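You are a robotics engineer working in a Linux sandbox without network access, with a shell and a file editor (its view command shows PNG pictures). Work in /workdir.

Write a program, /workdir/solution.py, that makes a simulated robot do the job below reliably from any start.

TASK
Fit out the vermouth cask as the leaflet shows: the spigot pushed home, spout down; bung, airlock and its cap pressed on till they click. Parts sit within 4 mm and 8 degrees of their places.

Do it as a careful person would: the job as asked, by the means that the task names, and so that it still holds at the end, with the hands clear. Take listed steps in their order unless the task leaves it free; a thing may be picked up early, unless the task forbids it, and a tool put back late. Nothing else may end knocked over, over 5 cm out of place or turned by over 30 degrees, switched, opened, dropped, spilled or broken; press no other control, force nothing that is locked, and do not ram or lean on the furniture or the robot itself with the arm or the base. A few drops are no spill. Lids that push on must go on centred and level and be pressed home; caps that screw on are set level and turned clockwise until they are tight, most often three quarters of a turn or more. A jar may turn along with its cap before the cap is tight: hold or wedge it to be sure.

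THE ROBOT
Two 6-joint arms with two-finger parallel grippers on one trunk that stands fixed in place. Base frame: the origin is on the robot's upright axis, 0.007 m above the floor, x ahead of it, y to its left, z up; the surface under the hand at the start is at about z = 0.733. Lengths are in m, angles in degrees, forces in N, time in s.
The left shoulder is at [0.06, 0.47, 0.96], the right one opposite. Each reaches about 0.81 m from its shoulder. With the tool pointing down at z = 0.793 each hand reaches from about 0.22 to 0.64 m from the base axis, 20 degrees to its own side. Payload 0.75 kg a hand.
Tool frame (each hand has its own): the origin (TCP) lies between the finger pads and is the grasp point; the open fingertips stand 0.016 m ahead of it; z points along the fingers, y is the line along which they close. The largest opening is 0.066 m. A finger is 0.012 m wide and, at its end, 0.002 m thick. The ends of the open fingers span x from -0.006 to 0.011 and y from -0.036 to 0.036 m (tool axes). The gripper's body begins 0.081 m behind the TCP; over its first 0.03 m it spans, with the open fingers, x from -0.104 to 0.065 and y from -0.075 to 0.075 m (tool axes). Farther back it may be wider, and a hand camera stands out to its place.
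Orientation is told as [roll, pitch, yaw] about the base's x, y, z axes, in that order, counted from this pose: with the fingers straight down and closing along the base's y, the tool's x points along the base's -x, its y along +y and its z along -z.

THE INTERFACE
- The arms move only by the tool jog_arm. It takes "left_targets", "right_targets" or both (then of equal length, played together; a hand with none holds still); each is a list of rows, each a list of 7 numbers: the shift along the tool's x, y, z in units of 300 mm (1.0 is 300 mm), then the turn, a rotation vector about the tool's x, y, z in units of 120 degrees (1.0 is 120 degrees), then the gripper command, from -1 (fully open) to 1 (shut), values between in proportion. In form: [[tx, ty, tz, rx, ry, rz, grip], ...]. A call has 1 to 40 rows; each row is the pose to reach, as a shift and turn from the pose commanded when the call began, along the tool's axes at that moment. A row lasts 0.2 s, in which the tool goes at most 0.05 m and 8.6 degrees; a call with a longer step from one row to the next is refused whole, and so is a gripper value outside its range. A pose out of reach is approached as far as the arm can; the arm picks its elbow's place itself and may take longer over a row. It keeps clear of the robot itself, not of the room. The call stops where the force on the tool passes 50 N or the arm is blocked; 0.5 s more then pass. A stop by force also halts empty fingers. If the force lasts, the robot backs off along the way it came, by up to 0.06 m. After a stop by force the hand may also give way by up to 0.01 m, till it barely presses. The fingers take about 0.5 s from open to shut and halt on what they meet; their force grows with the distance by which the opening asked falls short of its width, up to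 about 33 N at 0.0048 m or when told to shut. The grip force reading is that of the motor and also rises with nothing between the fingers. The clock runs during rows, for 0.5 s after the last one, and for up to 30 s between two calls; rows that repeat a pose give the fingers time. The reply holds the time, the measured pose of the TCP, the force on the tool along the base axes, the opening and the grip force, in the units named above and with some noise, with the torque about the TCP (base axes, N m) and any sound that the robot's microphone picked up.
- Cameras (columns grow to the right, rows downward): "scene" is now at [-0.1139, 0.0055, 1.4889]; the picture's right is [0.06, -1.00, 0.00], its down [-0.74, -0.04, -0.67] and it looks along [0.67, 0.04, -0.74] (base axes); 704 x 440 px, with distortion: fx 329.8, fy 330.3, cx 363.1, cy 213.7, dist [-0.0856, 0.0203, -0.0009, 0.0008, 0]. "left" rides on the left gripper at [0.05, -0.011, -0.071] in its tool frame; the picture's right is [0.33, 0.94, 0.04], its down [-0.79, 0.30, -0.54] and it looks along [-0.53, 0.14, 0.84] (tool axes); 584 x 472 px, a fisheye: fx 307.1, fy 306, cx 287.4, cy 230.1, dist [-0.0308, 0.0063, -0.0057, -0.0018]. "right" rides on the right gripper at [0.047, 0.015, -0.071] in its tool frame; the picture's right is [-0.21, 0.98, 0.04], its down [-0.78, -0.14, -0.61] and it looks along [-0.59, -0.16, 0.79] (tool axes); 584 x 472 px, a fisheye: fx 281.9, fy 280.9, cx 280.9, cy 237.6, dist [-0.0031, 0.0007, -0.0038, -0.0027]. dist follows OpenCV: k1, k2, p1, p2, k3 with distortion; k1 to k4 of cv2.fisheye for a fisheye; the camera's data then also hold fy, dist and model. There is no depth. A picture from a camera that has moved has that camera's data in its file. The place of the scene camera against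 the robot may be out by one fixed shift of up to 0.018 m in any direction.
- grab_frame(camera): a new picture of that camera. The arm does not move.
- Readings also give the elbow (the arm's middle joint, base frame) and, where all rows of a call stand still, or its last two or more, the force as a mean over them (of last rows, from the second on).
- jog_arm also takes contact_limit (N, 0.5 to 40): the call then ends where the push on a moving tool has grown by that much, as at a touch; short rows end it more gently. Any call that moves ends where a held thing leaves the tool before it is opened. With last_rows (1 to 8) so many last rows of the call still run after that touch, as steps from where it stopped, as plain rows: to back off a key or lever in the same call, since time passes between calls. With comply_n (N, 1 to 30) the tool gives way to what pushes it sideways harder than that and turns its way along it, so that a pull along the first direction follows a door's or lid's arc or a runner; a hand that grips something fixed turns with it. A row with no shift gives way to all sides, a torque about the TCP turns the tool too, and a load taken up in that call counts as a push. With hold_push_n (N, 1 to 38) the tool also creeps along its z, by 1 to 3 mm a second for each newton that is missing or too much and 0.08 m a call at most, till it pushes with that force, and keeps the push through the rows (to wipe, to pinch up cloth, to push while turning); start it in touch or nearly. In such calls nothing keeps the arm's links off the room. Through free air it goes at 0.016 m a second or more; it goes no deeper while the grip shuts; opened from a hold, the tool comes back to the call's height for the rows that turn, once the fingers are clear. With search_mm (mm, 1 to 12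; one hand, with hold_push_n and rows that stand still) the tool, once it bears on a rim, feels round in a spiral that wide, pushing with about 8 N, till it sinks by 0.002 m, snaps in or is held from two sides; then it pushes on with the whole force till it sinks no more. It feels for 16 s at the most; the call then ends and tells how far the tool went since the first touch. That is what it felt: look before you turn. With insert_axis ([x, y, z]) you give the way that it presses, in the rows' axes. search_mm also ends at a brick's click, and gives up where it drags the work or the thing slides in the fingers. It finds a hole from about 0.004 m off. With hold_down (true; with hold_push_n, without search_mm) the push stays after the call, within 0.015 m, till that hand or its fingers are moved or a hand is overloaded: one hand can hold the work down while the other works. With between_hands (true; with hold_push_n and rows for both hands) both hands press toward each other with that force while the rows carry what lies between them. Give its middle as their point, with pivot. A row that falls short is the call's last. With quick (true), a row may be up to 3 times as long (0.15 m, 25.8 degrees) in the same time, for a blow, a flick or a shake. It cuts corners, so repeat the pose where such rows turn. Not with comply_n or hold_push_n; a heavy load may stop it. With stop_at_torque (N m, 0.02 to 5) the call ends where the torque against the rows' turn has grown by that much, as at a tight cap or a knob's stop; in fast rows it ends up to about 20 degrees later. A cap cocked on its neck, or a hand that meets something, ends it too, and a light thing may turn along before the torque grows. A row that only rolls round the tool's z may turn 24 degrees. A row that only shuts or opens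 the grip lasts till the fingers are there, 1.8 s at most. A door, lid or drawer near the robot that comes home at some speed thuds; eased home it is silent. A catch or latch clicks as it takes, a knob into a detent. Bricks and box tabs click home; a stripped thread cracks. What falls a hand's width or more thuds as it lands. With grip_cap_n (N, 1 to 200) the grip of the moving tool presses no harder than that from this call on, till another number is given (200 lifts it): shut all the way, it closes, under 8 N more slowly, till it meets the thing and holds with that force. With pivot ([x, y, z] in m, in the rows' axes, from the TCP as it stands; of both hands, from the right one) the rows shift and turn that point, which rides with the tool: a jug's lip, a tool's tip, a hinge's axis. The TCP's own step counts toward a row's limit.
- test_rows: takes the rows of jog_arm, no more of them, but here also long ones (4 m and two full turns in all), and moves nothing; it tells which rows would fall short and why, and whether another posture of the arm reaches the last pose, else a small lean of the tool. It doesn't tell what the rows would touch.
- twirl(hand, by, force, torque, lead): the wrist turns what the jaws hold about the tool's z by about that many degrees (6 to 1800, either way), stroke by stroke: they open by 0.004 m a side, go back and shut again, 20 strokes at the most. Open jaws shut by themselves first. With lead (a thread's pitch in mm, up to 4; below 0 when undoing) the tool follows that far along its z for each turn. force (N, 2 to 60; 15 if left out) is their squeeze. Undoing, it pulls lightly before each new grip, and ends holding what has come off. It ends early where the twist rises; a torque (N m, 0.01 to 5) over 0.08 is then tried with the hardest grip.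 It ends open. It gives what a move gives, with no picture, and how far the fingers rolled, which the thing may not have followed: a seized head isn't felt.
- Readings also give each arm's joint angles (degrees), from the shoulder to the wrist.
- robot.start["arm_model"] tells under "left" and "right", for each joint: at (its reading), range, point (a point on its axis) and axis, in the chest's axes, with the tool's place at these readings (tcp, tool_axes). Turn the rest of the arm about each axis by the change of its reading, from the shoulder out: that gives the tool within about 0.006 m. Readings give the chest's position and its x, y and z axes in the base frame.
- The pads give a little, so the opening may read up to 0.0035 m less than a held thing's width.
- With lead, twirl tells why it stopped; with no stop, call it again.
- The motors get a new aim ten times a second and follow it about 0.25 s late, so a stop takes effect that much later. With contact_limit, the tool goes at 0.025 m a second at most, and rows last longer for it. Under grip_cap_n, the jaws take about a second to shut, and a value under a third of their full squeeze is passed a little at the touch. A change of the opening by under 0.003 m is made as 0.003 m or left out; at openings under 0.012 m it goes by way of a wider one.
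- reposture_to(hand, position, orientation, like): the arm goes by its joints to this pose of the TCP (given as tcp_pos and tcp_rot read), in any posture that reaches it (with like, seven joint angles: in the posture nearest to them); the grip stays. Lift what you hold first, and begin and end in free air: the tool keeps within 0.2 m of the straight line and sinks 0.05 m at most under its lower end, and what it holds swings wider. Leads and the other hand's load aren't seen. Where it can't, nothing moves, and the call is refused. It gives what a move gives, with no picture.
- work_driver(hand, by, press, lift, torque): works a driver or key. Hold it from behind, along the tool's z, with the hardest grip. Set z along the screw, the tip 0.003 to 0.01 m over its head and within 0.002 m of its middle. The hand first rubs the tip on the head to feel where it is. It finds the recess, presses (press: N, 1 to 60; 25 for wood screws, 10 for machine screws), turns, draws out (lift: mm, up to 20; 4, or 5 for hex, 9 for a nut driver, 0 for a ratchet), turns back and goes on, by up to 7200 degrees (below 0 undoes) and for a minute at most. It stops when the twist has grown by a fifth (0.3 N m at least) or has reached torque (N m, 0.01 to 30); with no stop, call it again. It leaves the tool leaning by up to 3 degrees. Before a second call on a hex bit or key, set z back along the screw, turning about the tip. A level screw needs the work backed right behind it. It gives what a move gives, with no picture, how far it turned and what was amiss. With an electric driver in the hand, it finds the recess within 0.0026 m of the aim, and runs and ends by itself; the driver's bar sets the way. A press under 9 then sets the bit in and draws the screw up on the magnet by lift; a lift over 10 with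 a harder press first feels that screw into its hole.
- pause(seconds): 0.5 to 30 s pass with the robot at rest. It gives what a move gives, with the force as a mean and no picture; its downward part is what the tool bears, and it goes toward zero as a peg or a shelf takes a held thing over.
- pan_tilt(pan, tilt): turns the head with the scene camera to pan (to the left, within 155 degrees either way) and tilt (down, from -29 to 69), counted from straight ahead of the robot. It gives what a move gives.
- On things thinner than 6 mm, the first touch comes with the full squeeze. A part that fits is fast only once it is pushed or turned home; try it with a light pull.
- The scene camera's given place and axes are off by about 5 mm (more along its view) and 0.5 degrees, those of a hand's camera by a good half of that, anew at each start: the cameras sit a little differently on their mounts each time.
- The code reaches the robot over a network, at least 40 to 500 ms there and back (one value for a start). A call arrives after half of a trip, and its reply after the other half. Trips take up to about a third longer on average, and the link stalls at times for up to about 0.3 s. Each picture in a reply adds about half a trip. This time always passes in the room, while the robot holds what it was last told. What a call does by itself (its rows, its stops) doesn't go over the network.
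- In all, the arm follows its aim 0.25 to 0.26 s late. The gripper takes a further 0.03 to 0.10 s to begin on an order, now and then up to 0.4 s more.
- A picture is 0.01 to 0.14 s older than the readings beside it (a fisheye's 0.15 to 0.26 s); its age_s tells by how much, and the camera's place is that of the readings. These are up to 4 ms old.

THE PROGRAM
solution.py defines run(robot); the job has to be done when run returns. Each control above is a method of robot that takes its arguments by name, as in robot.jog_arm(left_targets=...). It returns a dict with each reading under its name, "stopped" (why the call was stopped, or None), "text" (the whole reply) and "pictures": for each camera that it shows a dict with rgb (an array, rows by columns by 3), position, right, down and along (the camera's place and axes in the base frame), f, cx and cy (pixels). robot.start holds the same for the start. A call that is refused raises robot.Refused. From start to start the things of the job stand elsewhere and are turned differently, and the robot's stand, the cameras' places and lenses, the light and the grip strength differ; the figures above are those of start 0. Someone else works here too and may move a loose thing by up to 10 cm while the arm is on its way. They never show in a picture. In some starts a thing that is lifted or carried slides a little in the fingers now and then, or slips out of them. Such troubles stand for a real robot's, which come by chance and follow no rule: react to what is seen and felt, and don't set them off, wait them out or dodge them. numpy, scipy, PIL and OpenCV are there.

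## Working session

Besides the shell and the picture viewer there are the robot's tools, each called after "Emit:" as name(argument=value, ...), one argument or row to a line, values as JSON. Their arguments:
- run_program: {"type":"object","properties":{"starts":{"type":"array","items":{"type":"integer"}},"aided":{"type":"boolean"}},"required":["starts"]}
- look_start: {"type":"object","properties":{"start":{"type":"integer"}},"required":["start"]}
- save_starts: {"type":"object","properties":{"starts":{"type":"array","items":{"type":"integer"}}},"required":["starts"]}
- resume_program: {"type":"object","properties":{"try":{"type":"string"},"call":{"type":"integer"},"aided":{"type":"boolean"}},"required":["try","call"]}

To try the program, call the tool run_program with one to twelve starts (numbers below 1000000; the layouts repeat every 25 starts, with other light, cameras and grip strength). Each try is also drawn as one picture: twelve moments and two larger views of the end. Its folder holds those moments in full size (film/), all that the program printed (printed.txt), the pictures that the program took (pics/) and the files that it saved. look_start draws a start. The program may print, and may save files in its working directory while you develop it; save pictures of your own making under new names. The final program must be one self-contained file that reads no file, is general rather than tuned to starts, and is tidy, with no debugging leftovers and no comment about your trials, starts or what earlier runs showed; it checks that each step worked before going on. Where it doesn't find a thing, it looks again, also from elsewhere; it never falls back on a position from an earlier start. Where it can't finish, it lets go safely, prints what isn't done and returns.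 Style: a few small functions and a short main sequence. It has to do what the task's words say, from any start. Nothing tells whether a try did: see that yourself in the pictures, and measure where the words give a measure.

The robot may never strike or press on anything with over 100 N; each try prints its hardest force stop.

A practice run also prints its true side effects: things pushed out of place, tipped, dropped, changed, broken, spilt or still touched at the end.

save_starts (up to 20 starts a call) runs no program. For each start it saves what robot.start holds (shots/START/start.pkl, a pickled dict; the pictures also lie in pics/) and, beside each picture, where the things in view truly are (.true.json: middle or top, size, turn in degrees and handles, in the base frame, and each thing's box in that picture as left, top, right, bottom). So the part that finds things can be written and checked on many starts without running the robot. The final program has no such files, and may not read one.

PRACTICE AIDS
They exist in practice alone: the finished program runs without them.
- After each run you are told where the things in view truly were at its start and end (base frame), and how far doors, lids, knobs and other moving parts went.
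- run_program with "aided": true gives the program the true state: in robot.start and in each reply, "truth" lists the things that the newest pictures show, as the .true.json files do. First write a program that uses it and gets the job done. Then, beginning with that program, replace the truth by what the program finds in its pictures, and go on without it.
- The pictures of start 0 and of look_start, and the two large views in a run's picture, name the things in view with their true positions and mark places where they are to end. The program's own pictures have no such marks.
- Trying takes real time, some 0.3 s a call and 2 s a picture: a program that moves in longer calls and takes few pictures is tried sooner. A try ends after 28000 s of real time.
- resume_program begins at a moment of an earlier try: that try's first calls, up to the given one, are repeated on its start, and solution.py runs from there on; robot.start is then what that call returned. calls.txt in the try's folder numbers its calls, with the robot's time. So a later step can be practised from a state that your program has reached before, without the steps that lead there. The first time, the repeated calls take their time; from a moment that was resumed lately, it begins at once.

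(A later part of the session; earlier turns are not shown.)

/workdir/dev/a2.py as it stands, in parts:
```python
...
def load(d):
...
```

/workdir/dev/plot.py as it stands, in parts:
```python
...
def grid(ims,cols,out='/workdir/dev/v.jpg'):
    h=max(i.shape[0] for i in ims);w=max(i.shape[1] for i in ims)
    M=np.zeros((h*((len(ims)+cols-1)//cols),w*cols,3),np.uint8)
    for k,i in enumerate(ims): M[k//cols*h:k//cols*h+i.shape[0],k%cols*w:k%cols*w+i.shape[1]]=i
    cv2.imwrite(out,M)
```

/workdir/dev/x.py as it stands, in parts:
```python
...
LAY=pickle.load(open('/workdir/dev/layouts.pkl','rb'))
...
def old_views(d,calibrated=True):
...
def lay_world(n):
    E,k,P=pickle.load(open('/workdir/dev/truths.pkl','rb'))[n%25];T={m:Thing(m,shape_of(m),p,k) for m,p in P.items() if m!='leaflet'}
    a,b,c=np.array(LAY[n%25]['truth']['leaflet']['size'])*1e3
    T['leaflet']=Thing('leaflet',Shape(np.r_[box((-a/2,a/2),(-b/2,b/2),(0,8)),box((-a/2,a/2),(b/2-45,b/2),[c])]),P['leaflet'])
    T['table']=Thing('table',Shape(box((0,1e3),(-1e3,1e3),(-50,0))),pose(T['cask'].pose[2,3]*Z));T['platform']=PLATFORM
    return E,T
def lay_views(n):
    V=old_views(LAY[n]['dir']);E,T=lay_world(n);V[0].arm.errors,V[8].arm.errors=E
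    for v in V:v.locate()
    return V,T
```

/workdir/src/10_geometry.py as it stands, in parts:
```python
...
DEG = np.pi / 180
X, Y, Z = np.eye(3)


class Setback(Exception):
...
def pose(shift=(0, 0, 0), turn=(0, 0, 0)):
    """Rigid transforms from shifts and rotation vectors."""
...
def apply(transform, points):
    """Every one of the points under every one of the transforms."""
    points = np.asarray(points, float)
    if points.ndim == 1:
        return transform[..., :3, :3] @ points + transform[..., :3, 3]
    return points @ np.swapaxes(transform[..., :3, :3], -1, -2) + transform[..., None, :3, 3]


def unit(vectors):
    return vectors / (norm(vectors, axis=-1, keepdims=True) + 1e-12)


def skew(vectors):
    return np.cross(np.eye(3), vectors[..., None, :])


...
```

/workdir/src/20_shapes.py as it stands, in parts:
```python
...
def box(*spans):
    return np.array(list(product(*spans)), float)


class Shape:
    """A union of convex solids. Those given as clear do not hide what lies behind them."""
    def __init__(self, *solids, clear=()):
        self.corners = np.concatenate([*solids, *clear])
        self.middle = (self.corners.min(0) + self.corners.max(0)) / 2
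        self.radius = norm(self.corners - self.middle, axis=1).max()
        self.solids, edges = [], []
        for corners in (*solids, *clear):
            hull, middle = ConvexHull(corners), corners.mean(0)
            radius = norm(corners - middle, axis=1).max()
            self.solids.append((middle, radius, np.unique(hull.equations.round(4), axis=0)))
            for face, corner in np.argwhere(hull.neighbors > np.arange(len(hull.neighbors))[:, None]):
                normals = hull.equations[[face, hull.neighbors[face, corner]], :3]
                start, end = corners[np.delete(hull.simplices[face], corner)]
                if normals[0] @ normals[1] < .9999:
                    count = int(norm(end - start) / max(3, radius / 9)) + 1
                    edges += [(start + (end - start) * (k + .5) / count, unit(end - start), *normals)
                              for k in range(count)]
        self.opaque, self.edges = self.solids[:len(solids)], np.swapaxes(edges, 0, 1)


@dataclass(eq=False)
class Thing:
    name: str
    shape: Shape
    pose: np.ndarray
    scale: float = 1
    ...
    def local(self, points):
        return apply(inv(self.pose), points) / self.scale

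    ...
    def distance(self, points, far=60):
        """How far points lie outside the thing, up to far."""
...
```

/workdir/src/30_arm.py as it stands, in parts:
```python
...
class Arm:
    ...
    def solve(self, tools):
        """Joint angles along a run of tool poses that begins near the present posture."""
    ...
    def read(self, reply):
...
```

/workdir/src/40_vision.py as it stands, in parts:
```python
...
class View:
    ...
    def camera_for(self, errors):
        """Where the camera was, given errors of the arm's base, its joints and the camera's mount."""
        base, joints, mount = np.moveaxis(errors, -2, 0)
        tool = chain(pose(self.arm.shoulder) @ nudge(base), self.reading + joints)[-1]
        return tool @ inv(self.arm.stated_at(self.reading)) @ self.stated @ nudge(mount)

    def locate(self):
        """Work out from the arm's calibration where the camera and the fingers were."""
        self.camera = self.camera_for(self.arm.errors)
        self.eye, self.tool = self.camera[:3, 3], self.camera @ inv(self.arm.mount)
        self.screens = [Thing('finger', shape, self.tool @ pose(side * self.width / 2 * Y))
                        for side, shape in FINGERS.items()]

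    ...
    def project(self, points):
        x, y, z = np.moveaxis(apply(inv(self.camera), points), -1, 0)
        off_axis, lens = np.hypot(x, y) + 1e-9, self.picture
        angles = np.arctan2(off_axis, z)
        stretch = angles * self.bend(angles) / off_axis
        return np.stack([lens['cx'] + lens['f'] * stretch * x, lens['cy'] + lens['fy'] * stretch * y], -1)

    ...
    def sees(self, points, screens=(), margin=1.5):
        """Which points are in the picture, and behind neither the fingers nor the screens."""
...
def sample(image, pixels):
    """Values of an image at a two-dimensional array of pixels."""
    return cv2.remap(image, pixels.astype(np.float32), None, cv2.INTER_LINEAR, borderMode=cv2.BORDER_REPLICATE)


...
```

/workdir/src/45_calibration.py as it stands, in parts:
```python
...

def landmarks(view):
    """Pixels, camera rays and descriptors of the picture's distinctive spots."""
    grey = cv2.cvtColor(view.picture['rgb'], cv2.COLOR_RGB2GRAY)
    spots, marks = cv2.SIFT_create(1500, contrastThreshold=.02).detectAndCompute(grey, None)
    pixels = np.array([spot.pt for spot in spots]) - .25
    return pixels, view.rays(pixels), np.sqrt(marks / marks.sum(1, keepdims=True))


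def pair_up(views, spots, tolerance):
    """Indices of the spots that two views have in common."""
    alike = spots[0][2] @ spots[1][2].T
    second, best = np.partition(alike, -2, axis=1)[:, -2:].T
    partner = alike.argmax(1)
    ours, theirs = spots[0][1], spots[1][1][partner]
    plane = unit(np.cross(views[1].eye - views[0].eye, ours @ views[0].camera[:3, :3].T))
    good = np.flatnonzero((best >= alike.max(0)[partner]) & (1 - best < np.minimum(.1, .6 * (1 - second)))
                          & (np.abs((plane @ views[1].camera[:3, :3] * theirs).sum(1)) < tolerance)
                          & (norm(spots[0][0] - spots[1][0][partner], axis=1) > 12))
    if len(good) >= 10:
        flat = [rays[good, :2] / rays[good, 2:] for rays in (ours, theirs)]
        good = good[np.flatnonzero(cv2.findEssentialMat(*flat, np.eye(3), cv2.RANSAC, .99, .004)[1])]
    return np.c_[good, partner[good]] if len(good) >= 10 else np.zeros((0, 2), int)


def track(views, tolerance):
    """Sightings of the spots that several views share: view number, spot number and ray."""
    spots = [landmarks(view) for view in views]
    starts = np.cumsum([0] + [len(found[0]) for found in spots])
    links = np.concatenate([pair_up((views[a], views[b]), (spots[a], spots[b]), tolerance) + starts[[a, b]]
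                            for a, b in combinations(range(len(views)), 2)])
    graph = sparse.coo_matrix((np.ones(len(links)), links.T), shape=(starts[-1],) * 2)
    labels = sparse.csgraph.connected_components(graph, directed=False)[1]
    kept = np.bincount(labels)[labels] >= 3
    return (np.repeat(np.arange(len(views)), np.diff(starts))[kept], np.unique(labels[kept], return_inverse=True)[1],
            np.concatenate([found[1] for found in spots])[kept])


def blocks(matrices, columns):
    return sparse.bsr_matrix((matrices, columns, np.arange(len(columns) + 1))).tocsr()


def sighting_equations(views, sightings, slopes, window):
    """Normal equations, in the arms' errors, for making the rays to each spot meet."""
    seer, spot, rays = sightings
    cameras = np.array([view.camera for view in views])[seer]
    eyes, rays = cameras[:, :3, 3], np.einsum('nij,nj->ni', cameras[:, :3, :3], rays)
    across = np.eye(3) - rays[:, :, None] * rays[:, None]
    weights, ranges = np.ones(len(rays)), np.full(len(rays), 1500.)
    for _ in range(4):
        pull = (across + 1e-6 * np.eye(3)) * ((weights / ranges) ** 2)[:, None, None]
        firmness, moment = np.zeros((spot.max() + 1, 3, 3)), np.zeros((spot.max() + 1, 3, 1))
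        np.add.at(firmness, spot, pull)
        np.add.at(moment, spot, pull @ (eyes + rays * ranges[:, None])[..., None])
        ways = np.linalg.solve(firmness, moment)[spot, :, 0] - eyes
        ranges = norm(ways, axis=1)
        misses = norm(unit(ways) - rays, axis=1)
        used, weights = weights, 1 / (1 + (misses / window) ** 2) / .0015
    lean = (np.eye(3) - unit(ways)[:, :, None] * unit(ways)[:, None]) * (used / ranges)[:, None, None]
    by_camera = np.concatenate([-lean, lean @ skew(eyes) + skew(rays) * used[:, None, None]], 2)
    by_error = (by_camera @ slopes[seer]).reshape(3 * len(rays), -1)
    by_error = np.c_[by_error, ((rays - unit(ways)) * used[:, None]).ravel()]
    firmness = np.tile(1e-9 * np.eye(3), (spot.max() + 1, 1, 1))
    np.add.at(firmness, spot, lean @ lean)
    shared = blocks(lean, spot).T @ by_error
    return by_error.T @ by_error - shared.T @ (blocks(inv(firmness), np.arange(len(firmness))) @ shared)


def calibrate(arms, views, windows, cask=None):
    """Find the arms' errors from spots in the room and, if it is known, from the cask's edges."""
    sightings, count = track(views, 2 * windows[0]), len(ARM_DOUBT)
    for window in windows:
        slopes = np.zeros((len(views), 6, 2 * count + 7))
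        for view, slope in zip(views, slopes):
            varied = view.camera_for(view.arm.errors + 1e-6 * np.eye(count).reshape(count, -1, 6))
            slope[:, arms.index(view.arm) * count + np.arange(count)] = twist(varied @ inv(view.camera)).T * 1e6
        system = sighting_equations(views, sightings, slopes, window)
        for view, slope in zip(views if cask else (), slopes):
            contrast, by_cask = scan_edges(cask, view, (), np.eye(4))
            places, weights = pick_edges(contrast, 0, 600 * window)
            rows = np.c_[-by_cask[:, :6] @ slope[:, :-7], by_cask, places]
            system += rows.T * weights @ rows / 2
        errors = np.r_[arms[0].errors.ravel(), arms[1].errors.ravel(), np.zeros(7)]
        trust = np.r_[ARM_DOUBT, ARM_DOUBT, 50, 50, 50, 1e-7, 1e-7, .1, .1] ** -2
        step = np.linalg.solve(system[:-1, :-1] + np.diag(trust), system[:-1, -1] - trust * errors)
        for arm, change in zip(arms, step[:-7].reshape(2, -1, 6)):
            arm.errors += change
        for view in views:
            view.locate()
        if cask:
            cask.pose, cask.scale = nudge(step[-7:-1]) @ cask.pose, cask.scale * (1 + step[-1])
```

```bash
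cd /workdir; python - <<'E'
s=open('src/20_shapes.py').read()
a=s.index("REST = ");b=s.index("CUP = ")
s=s[:a]+'''REST = Shape(box((-60, 60), (-25, 25), (0, 7.3)),
             *[box(x, y, (7.3, top)) for x in ((-15.8, -8.2), (36.3, 43.9))
               for y, top in (((-20, 20), 31.2), ((-20, -11), 40.3), ((11, 20), 40.3))])
LEAFLET = Shape(np.r_[box((-212, 212), (0, 1), [4]), box((-212, 212), (170, 171), [268.5])],
                box((-212, 212), (1, 120), (0, 3)))
'''+s[b:]
s=s.replace('''        self.opaque, self.edges = self.solids[:len(solids)], np.swapaxes(edges, 0, 1)
''','''        self.opaque, self.edges = self.solids[:len(solids)], np.swapaxes(edges, 0, 1)

    def scatter(self, least, most):
        """Points strewn evenly over the space at such distances from the surface."""
        points = DICE.uniform(self.corners.min(0) - most, self.corners.max(0) + most, (6000, 3))
        gaps = Thing('', self, np.eye(4)).distance(points)
        return points[(least < gaps) & (gaps < most)]
''')
open('src/20_shapes.py','w').write(s)
s=open('src/10_geometry.py').read()
s=s.replace("X, Y, Z = np.eye(3)\n","X, Y, Z = np.eye(3)\nDICE = np.random.default_rng(0)\n")
open('src/10_geometry.py','w').write(s)
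s=open('src/45_calibration.py').read()
a=s.index("def sighting_equations");b=s.index("    lean = (np.eye(3)")
s=s[:a]+'''def triangulate(views, sightings, window):
    """For each sighting: the eye, the ray, the way from the eye to the spot, and a weight."""
    seer, spot, rays = sightings
    cameras = np.array([view.camera for view in views])[seer]
    eyes, rays = cameras[:, :3, 3], np.einsum('nij,nj->ni', cameras[:, :3, :3], rays)
    across = np.eye(3) - rays[:, :, None] * rays[:, None]
    weights, ranges = np.ones(len(rays)), np.full(len(rays), 1500.)
    for _ in range(4):
        pull = (across + 1e-6 * np.eye(3)) * ((weights / ranges) ** 2)[:, None, None]
        firmness, moment = np.zeros((spot.max() + 1, 3, 3)), np.zeros((spot.max() + 1, 3, 1))
        np.add.at(firmness, spot, pull)
        np.add.at(moment, spot, pull @ (eyes + rays * ranges[:, None])[..., None])
        ways = np.linalg.solve(firmness, moment)[spot, :, 0] - eyes
        ranges = norm(ways, axis=1)
        misses = norm(unit(ways) - rays, axis=1)
        used, weights = weights, 1 / (1 + (misses / window) ** 2)
    return eyes, rays, ways, used


def sighting_equations(views, sightings, slopes, window):
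    """Normal equations, in the arms' errors, for making the rays to each spot meet."""
    eyes, rays, ways, weights = triangulate(views, sightings, window)
    (seer, spot, _), ranges, used = sightings, norm(ways, axis=1), weights / .0015
'''+s[b:]
s=s.replace('''the cask's edges."""
    sightings''','''the cask's edges.

    Returns where the spots are."""
    sightings''')
s=s.rstrip('\n')+'''
    eyes, _, ways, weights = triangulate(views, sightings, window)
    return (eyes + ways)[weights > .8]


'''
open('src/45_calibration.py','w').write(s)
E
cd dev; cat > c5.py <<'E'
from x import *
out={};ims=[]
for n,L in sorted(LAY.items()):
    V=old_views(L['dir'],False)[:16];arms=[V[0].arm,V[8].arm];P=calibrate(arms,V,np.geomspace(.08,.004,12));out[n]=([a.errors.copy() for a in arms],P)
    E,T=lay_world(n);Q=T['leaflet'].local(P);s=L['truth']['leaflet']['size'][0]/.424;Q=Q/s;Q=Q[(np.abs(Q[:,0])<220)&(np.abs(Q[:,1]-(Q[:,2]*.64-100))<25)&(Q[:,2]>10)&(Q[:,2]<280)]
    se,sp,_=track(V,.012);both=len(set(sp[se<8])&set(sp[se>=8]))
    print(n,len(P),both,np.bincount(se,minlength=16).min(),len(Q),np.polyfit(Q[:,2],Q[:,1],1)*[100,1],np.percentile(Q[:,0],[1,99]),out[n][0][0][0,:3],out[n][0][1][0,:3])
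pickle.dump(out,open('stage1.pkl','wb'))
E
python c5.py
```

```text
0 456 83 1 336 [  57.4 -101.8] [-187.6  201.5] [-1.   0.4 -0.7] [ 1.  -0.4  0.7]
1 568 52 0 490 [ 58.3 -95.2] [-197.3  194.3] [-0.7  0.1 -1. ] [ 0.7 -0.1  1. ]
2 708 38 0 666 [ 58.5 -98.1] [-199.7  181.2] [ 0.6 -0.3  0.7] [-0.6  0.3 -0.7]
3 725 5 0 665 [ 57.7 -97.3] [-163.   194.7] [-1.2  0.9 -0.8] [ 1.2 -0.9  0.8]
4 584 21 0 497 [ 57.5 -99.1] [-200.3  191.5] [ 1.1 -0.4 -0.5] [-1.1  0.4  0.5]
5 273 0 0 182 [  57.2 -106.9] [-78.  156.2] [2.3 2.6 3.3] [-2.3 -2.6 -3.3]
6 551 6 0 487 [  56.9 -101.7] [-176.4  177.2] [-0.4  0.6  0.2] [ 0.4 -0.6 -0.2]
7 748 23 0 689 [ 57.8 -97.7] [-197.9  199.8] [-1.3 -0.5  0.4] [ 1.3  0.5 -0.4]
8 576 22 0 528 [ 57.1 -97.2] [-181.   190.9] [-0.8 -0.6 -0.7] [0.8 0.6 0.7]
9 415 24 0 331 [ 58.5 -99.3] [-178.9  196.6] [ 0.9 -1.2  0.5] [-0.9  1.2 -0.5]
10 417 26 0 311 [  59.4 -100.8] [-201.8  197.4] [-1.   1.9 -0. ] [ 1.  -1.9  0. ]
11 380 4 2 256 [ 57.1 -99.6] [-113.6  201.8] [0.4 2.9 1.5] [-0.4 -2.9 -1.5]
12 718 34 0 637 [  58.7 -100.2] [-199.8  192.2] [-0.4  0.9 -0.5] [ 0.4 -0.9  0.5]
13 470 33 2 354 [ 58.1 -94.7] [-169.5  188.6] [-1.2  0.3  2.7] [ 1.2 -0.3 -2.7]
14 700 95 0 647 [  58.1 -100.2] [-200.8  195. ] [-0.6  0.3 -0.9] [ 0.6 -0.3  0.9]
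15 620 26 0 513 [ 57.2 -98.2] [-198.5  148.3] [-0.9 -1.9 -1.5] [0.9 1.9 1.5]
17 514 19 0 455 [ 56.9 -97.8] [-196.7  198.6] [-0.5  0.7 -1.4] [ 0.5 -0.7  1.4]
18 547 67 0 441 [ 57.  -99.5] [-179.3  198. ] [-1.   0.6 -0.1] [ 1.  -0.6  0.1]
19 775 23 0 665 [ 57.5 -99.1] [-184.9  192.6] [-0.7  0.8  0.3] [ 0.7 -0.8 -0.3]
20 633 81 0 518 [ 57.6 -97.5] [-198.7  200. ] [1.7 0.3 1.5] [-1.7 -0.3 -1.5]
21 349 5 0 289 [ 58.6 -97.8] [-133.4  182.1] [2.  1.  0.3] [-2.  -1.  -0.3]
22 583 10 1 481 [ 57.  -99.7] [-177.6  184.2] [ 1.3 -2.2  1.4] [-1.3  2.2 -1.4]
23 400 38 0 356 [  57.8 -101.1] [-208.7  204.8] [ 3.7 -1.1 -0.8] [-3.7  1.1  0.8]
24 729 44 0 625 [ 58.6 -95.2] [-198.1  198.5] [ 2.3 -2.   0.5] [-2.3  2.  -0.5]
```

```bash
cd /workdir; sed -i 's/box((-212, 212), (170, 171), \[268.5\])/box((-212, 212), (153, 154), [268])/' src/20_shapes.py; cd dev; cat >> x.py <<'E'
def cal_err(V,E,z=745):
    """per arm: rms/max shift (mm) of table points between the present calibration and E, after a common rigid fit"""
    P=np.stack(np.meshgrid(np.arange(200,660,50.),np.arange(-400,500,50.),[z]),-1).reshape(-1,3);A=[];B=[];S=[]
    for v in V:
        C=v.camera_for(E[v.arm.side=='right']);p=P[v.sees(P)&(norm(P-v.eye,axis=1)<550)];r=apply(inv(C),p)@v.camera[:3,:3].T;d=v.eye+r-p;u=unit(r);M=np.eye(3)-u[:,:,None]*u[:,None]
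        A.append(M@np.concatenate([np.tile(np.eye(3),(len(p),1,1)),skew(p)],2));B.append(M@d[...,None]);S+=[v.arm.side]*len(p)
    A=np.concatenate(A).reshape(-1,6);B=np.concatenate(B).ravel();e=norm((B-A@np.linalg.lstsq(A,B)[0]).reshape(-1,3),axis=1);S=np.array(S)
    return np.array([[np.sqrt((e[S==s]**2).mean()),e[S==s].max()] for s in('left','right')]).ravel()
E
cat > c5.py <<'E'
from x import *
st=pickle.load(open('stage1.pkl','rb'))
for n,L in sorted(LAY.items()):
    V=old_views(L['dir'],False)[:16];V[0].arm.errors,V[8].arm.errors=st[n][0]
    for v in V:v.locate()
    E,T=lay_world(n);se,sp,_=track(V,.16);print(n,cal_err(V,E),np.bincount(se,minlength=16))
E
python c5.py
```

```text
0 [0.7 1.5 0.6 1.1] [87 15 82 39 61 49 53 26 49  4 23 43 26  8  3  3]
1 [0.4 0.7 1.1 3. ] [ 91  14  98  93 106  72  68  15  20   1   0  45  18  11   2  10]
2 [0.3 0.6 0.4 1.2] [ 75   2  99 110 157 105 130  43  38   1  10  20   6   5   7   2]
3 [0.3 0.6 0.5 1.5] [ 63   3 109 131 150 115 148  63   1   0   7   6   9   6  10   0]
4 [0.2 0.4 0.4 1.2] [ 56  11  96 136 111  90  82  44  10   0  10   6  18   0   7  11]
5 [3.8 8.6 4.2 9.9] [35 10 49 76 54 44 59 27  4  0  3  0  0  0  0  3]
6 [0.9 1.8 2.9 6.5] [ 44  10  73 122 127  88 106  45   5   2   3   6   8   4   1   0]
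7 [0.4 1.1 0.5 1.9] [ 96   2 125 144 151 139 106  46  18   0  12  18  17   2   7   5]
8 [0.9 2.5 0.8 2. ] [ 62   2  68  93 114  80 107  42  20   0  23  10  19  11  14   6]
9 [0.3 0.7 0.5 1. ] [51  5 52 48 88 67 67 20 15  9 10 25 10  3  1  5]
10 [0.3 0.6 0.5 1.1] [77 18 60 40 71 33 61 41 21  1 22 10 26 11 16  0]
11 [0.9 1.7 1.7 3.1] [41 19 44 86 40 21 35 51 17 16 22 13  3 17 15 23]
12 [0.2 0.5 0.3 0.8] [103   5  96 129 153 106 112  31  22   0  24  19  28  10   9   8]
13 [0.5 1.1 0.9 1.8] [22  4 37 75 93 80 83 51 13  2 13  5 27 14 20 18]
14 [0.4 0.7 0.7 1.9] [115   0  84  85 159  82 116  14  54   0  27  78  19   5   7   0]
15 [0.3 1.2 0.5 1.2] [ 29  17  57 141 106  94  89  76  13   0   5  18  26   6  16  13]
17 [0.6 2.  0.8 2.2] [ 36   2  65  81 100  76  84  51  13   2  17  23  17   4   6   4]
18 [0.4 0.9 0.2 0.6] [ 73  11 108  57  96  36  63  17  38   8  22  55  24  14  13   1]
19 [0.2 0.6 0.8 2.3] [ 88  24 152 171 124 113 109  82  10   0   2   6  20   3  18   9]
20 [0.5 1.1 0.6 1.3] [113  13  80  76 114 105  69  23  51   7  14  48  22   4  10   2]
21 [1.  4.  1.3 2.4] [46 13 47 79 57 41 54 48  7  2  7  5  5  0  4  7]
22 [0.8 2.  1.4 3.4] [ 97  11 100  68  82  90  98  70  17   7   7   6  10   5   8  11]
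23 [1.2 4.4 1.  2.3] [65  1 73 36 81 48 57 15 19  0 21 19 41  1 11  2]
24 [0.6 1.2 0.7 1.5] [107  12 146  91 127 124  92  37  22   0   5  36  39  11  13   8]
```

```bash
cd /workdir/dev; cat > c5.py <<'E'
from x import *
V,T=lay_views(5);ims=[]
for v in V[8:16]:
    p=landmarks(v)[0];im=v.picture['rgb'][...,::-1].copy();print(len(p),end=' ')
    for q in p: cv2.circle(im,tuple(np.int32(q)),2,(0,255,0),-1)
    ims.append(cv2.resize(im,None,fx=.7,fy=.7,interpolation=cv2.INTER_AREA))
grid(ims,4)
E
python c5.py
```

```text
783 401 547 693 798 548 1195 805 
```

View /workdir/dev/v.jpg

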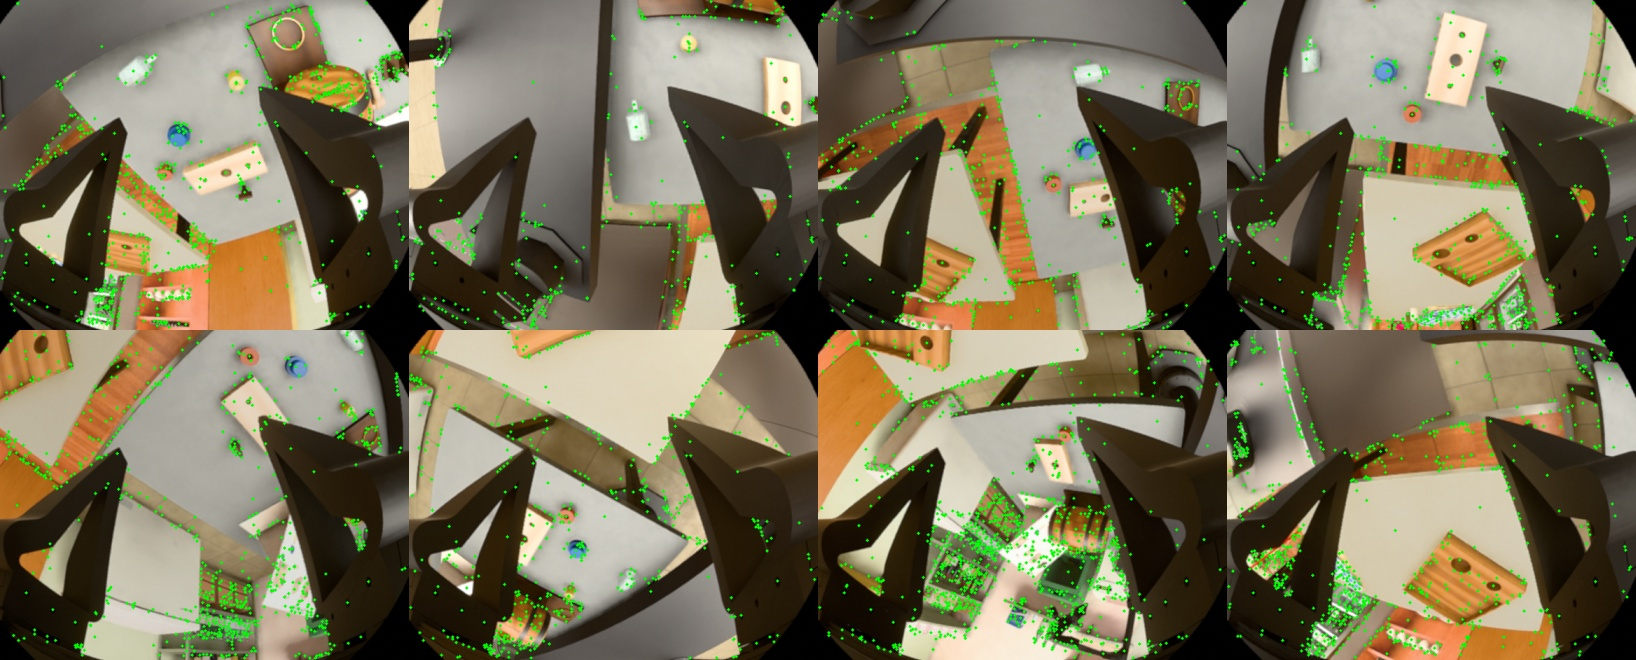

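```bash
cd /workdir/dev; cat > c5.py <<'E'
from x import *
ims=[]
for n in(5,6):
  V,T=lay_views(n);z=T['cask'].pose[2,3]
  P=np.stack(np.meshgrid(np.arange(170,650,1.2),np.arange(-400,80,1.2),[z],indexing='ij'),-1)[:,:,0]
  for v in [V[i] for i in(8,9,11,12)]:
    g=sample(v.picture['rgb'].mean(2).astype(np.float32),v.project(P));g=cv2.GaussianBlur(g,(0,0),2)-cv2.GaussianBlur(g,(0,0),8)
    ims.append(np.repeat(np.clip(128+g*40,0,255).astype(np.uint8)[...,None],3,2))
grid(ims,4)
E
python c5.py
```

```text
(no output)
```

View /workdir/dev/v.jpg

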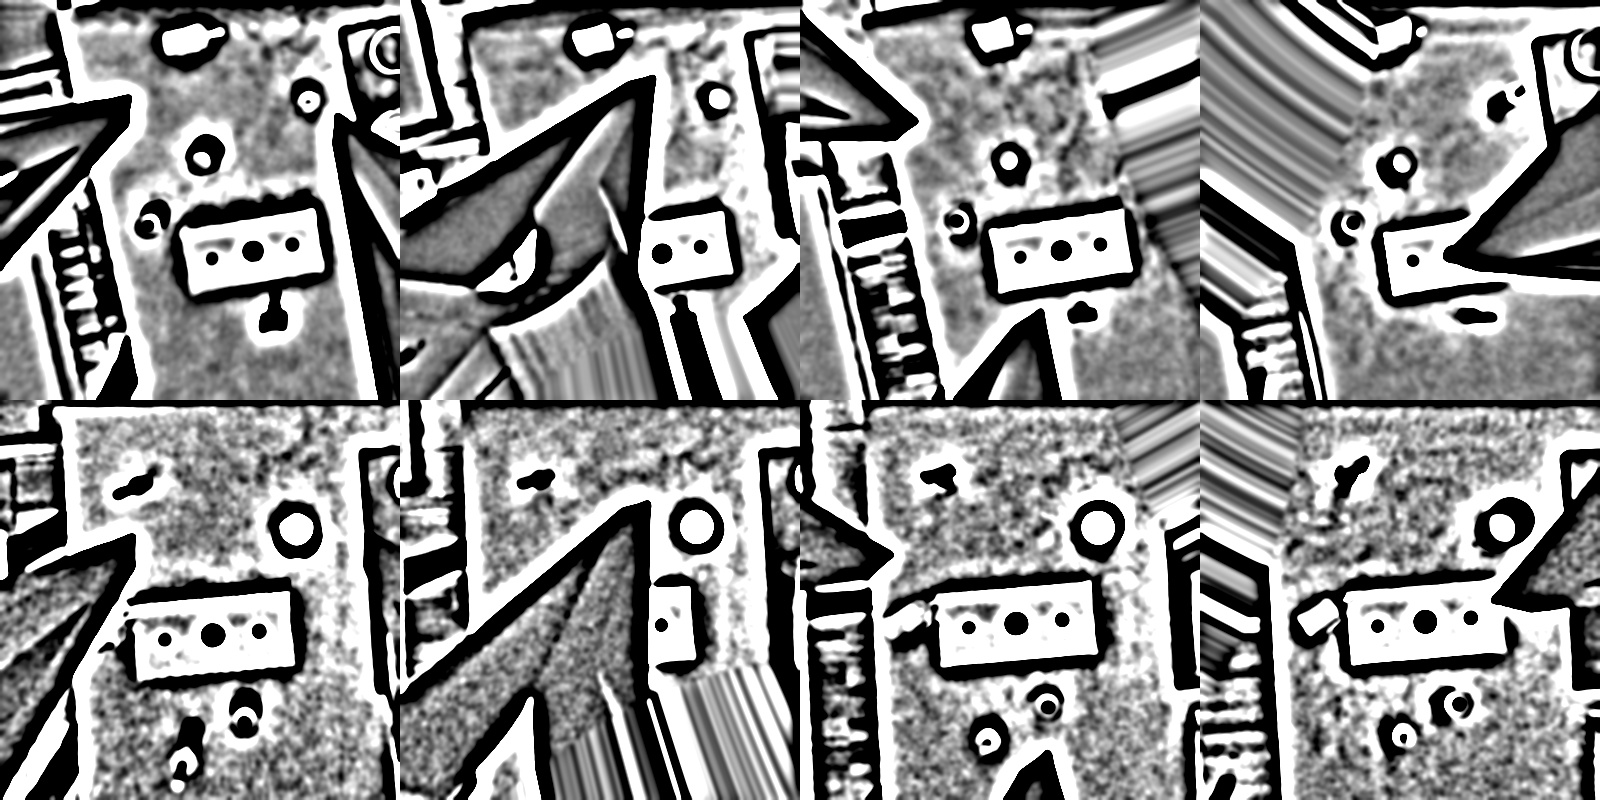

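```bash
cd /workdir; python - <<'E'
s=open('src/45_calibration.py').read()
a=s.index("def landmarks");b=s.index("def blocks")
s=s[:a]+'''def landmarks(view):
    """Camera rays and descriptors of the picture's distinctive spots."""
    grey = cv2.cvtColor(view.picture['rgb'], cv2.COLOR_RGB2GRAY)
    spots, marks = cv2.SIFT_create(1500, contrastThreshold=.015).detectAndCompute(grey, None)
    rays = view.rays(np.array([spot.pt for spot in spots]) - .25)
    seen = view.sees(apply(view.camera, 300 * rays), margin=2.5)
    return rays[seen], np.sqrt(marks / marks.sum(1, keepdims=True))[seen]


def pair_up(views, spots, tolerance):
    """Indices of the spots that look alike in two views and whose rays about meet."""
    ours, theirs = (rays @ view.camera[:3, :3].T for view, (rays, _) in zip(views, spots))
    baseline = unit(views[1].eye - views[0].eye)
    parallax = np.arccos(theirs @ baseline) - np.arccos(ours @ baseline)[:, None]
    meeting = (np.abs(unit(np.cross(baseline, ours)) @ theirs.T) < tolerance) & (-tolerance < parallax) & (parallax < 1)
    alike = spots[0][1] @ spots[1][1].T * meeting
    second, best = np.partition(alike, -2, axis=1)[:, -2:].T
    partner = alike.argmax(1)
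    good = np.flatnonzero((best >= alike.max(0)[partner]) & (1 - best < np.minimum(.08, .5 * (1 - second))))
    return np.c_[good, partner[good]]


def track(views, tolerance):
    """Sightings of the spots that several views share: view number, spot number and ray."""
    spots = [landmarks(view) for view in views]
    starts = np.cumsum([0] + [len(rays) for rays, _ in spots])
    links = np.concatenate([pair_up((views[a], views[b]), (spots[a], spots[b]), tolerance) + starts[[a, b]]
                            for a, b in combinations(range(len(views)), 2)])
    graph = sparse.coo_matrix((np.ones(len(links)), links.T), shape=(starts[-1],) * 2)
    labels = sparse.csgraph.connected_components(graph, directed=False)[1]
    kept = np.bincount(labels)[labels] > 1
    return (np.repeat(np.arange(len(views)), np.diff(starts))[kept], np.unique(labels[kept], return_inverse=True)[1],
            np.concatenate([rays for rays, _ in spots])[kept])


'''+s[b:]
open('src/45_calibration.py','w').write(s)
E
cd dev; cat > c5.py <<'E'
from x import *
from multiprocessing import Pool
def job(n):
    L=LAY[n];V=old_views(L['dir'],False)[:16];arms=[V[0].arm,V[8].arm];E,T=lay_world(n);t0=time.time()
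    calibrate(arms,V,np.geomspace(.08,.006,10));a=cal_err(V,E);P=calibrate(arms,V,np.geomspace(.01,.003,6));t0=time.time()-t0
    s=track(V,.02);w=triangulate(V,s,.003)[3]
    print(n,a,cal_err(V,E),np.bincount(s[0][w>.7],minlength=16)[8:],'%.2f %.0fs'%((w>.7).mean(),t0),flush=True);return n,([a.errors.copy() for a in arms],P)
pickle.dump(dict(Pool(2).map(job,sorted(LAY),1)),open('stage1.pkl','wb'))
E
python c5.py
```

```text
0 [0.4 1.  0.4 0.9] [0.4 0.9 0.4 0.8] [116  43  47  93 102  49  64  31] 0.59 4s
1 [0.3 0.6 0.4 1. ] [0.2 0.7 0.4 1. ] [ 51  29  30 107  97  53  33  47] 0.63 4s
2 [0.4 0.9 0.5 1.7] [0.3 0.6 0.6 1.6] [62 23 38 59 84 37 53 39] 0.66 4s
3 [0.3 0.6 0.6 1.4] [0.5 0.7 0.6 1.2] [40 26 48 53 99 26 78 29] 0.69 5s
4 [1.3 2.3 1.9 4.3] [0.3 0.8 0.5 1.6] [ 61  18  84  44 145  32 118  58] 0.69 4s
5 [12.9 30.2 13.5 28.8] [12.8 30.4 13.2 28.4] [ 45  12  41  33 114  32 117  48] 0.66 4s
6 [1.4 3.3 2.3 4. ] [1.5 2.8 2.6 4.4] [61 27 45 73 94 39 78 33] 0.61 5s
7 [0.3 0.6 0.7 2.3] [0.5 1.1 0.8 1.7] [ 51  30  51  77 127  46  67  40] 0.65 5s
8 [0.9 3.2 0.6 1.1] [0.4 1.2 0.4 1. ] [ 66  20  78  44 138  47  90  48] 0.68 4s
9 [0.4 1.  0.7 1.4] [0.3 0.7 0.7 1.1] [57 46 55 98 96 32 54 41] 0.59 4s
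10 [0.8 1.5 1.1 2.4] [0.5 1.1 0.8 2. ] [56 34 51 60 94 42 65 26] 0.64 4s
11 [ 8.1 17.1 11.3 21.7] [ 2.3  5.   6.1 11.1] [55 54 97 36 34 85 76 72] 0.63 4s
12 [0.4 1.  0.4 0.8] [0.3 0.9 0.4 0.7] [ 54  28  55  64 128  52  83  51] 0.66 4s
13 [0.6 1.1 0.8 1.7] [0.5 1.1 0.8 1.7] [66 39 62 52 80 64 85 68] 0.62 4s
15 [0.5 1.1 1.2 2.3] [0.5 1.3 1.1 2.4] [ 72  26  53  75 110  56 114  68] 0.64 4s
14 [0.7 1.5 1.1 2.1] [0.3 1.  0.5 1.3] [ 75  43  48 115 113  45  72  27] 0.58 5s
17 [0.4 0.9 0.4 1.2] [0.4 1.  0.5 1.3] [67 20 62 66 96 38 56 48] 0.62 4s
18 [0.5 1.3 0.7 1.7] [0.4 1.  0.6 1.4] [ 78  44  60 130 115  57  59  54] 0.66 4s
19 [0.4 1.  1.  2.7] [0.7 1.7 0.8 2. ] [ 46  19  51  39 112  45  87  55] 0.72 5s
20 [28.5 61.7 22.8 47.5] [27.  57.2 21.2 46. ] [73 33 41 67 98 61 60 42] 0.60 5s
21 [1.  3.8 2.3 3.8] [2.4 4.8 3.7 5.6] [ 47  18  57  39 120  20 112  62] 0.64 4s
22 [1.  2.  1.3 2.5] [0.4 1.6 0.3 0.8] [ 66  57  73  59 101  50  62  53] 0.65 5s
23 [ 9.2 24.1  8.6 17.9] [ 5.1 15.5  4.5 11. ] [56 20 61 36 95 33 75 56] 0.55 4s
24 [0.4 0.7 0.7 1.7] [0.1 0.4 0.6 1.1] [ 58  21  39  76 118  62  57  40] 0.69 4s
```

```bash
cd /workdir; python - <<'E'
s=open('src/45_calibration.py').read()
s=s.replace("used, weights = weights, 1 / (1 + (misses / window) ** 2)\n    return eyes, rays, ways, used","used, weights = weights, 1 / (1 + (misses / window) ** 2 + (120 / ranges) ** 6)\n    return eyes, rays, ways, used")
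s=s.replace("weights / .0015","2 * weights / window")
open('src/45_calibration.py','w').write(s)
E
cd dev; python c5.py | cut -c1-48
```

```text
0 [0.5 1.1 0.5 0.9] [0.4 0.9 0.4 0.8] [116  43  
1 [0.3 0.7 0.6 1.5] [0.2 0.7 0.5 1.1] [ 53  26  
2 [0.3 0.9 0.5 1.4] [0.3 0.6 0.6 1.6] [62 24 37 
3 [0.4 0.8 0.6 1.2] [0.5 0.8 0.6 1.2] [39 26 47 
4 [1.2 2.  1.5 2.8] [0.4 0.8 0.5 1.3] [ 59  17  
5 [12.9 30.1 13.4 28.6] [12.8 30.5 13.2 28.5] [ 
6 [1.3 3.1 2.2 3.8] [1.5 2.8 2.6 4.4] [59 26 45 
7 [0.3 0.6 0.7 2.2] [0.4 1.1 0.7 1.5] [ 50  31  
8 [0.8 2.8 0.5 1.2] [0.5 1.1 0.4 1.1] [ 66  19  
9 [0.3 1.  0.6 1.2] [0.3 0.9 0.6 1. ] [59 45 56 
10 [0.7 1.3 1.1 2.5] [0.5 1.1 0.8 2. ] [56 32 50
11 [0.7 1.2 1.9 4.1] [0.5 1.  0.9 1.8] [74 53 99
12 [0.4 1.  0.4 1.2] [0.3 0.8 0.4 0.9] [ 52  30 
13 [0.6 1.1 0.9 1.8] [0.5 1.1 0.8 1.7] [65 38 64
14 [0.5 1.2 0.8 1.6] [0.3 0.9 0.5 1.4] [ 78  43 
15 [0.5 1.  1.  2. ] [0.5 1.3 1.  2.3] [ 72  26 
17 [0.4 0.9 0.4 1. ] [0.5 1.3 0.6 1.6] [69 20 62
18 [0.5 1.1 0.6 1.6] [0.4 1.1 0.6 1.4] [ 79  43 
19 [0.4 0.9 0.8 1.9] [0.6 1.5 0.7 1.7] [ 48  20 
20 [0.4 0.9 0.4 0.9] [0.4 0.8 0.4 1. ] [106  33 
21 [0.9 3.7 2.3 3.8] [2.1 4.6 3.4 5.1] [ 48  19 
22 [0.9 2.  1.2 2.3] [0.4 1.6 0.4 0.9] [66 57 73
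23 [0.5 1.2 0.7 1.6] [0.3 0.9 0.8 1.7] [ 63  19 
24 [0.3 0.6 0.7 1.5] [0.1 0.4 0.6 1. ] [ 58  20 
```

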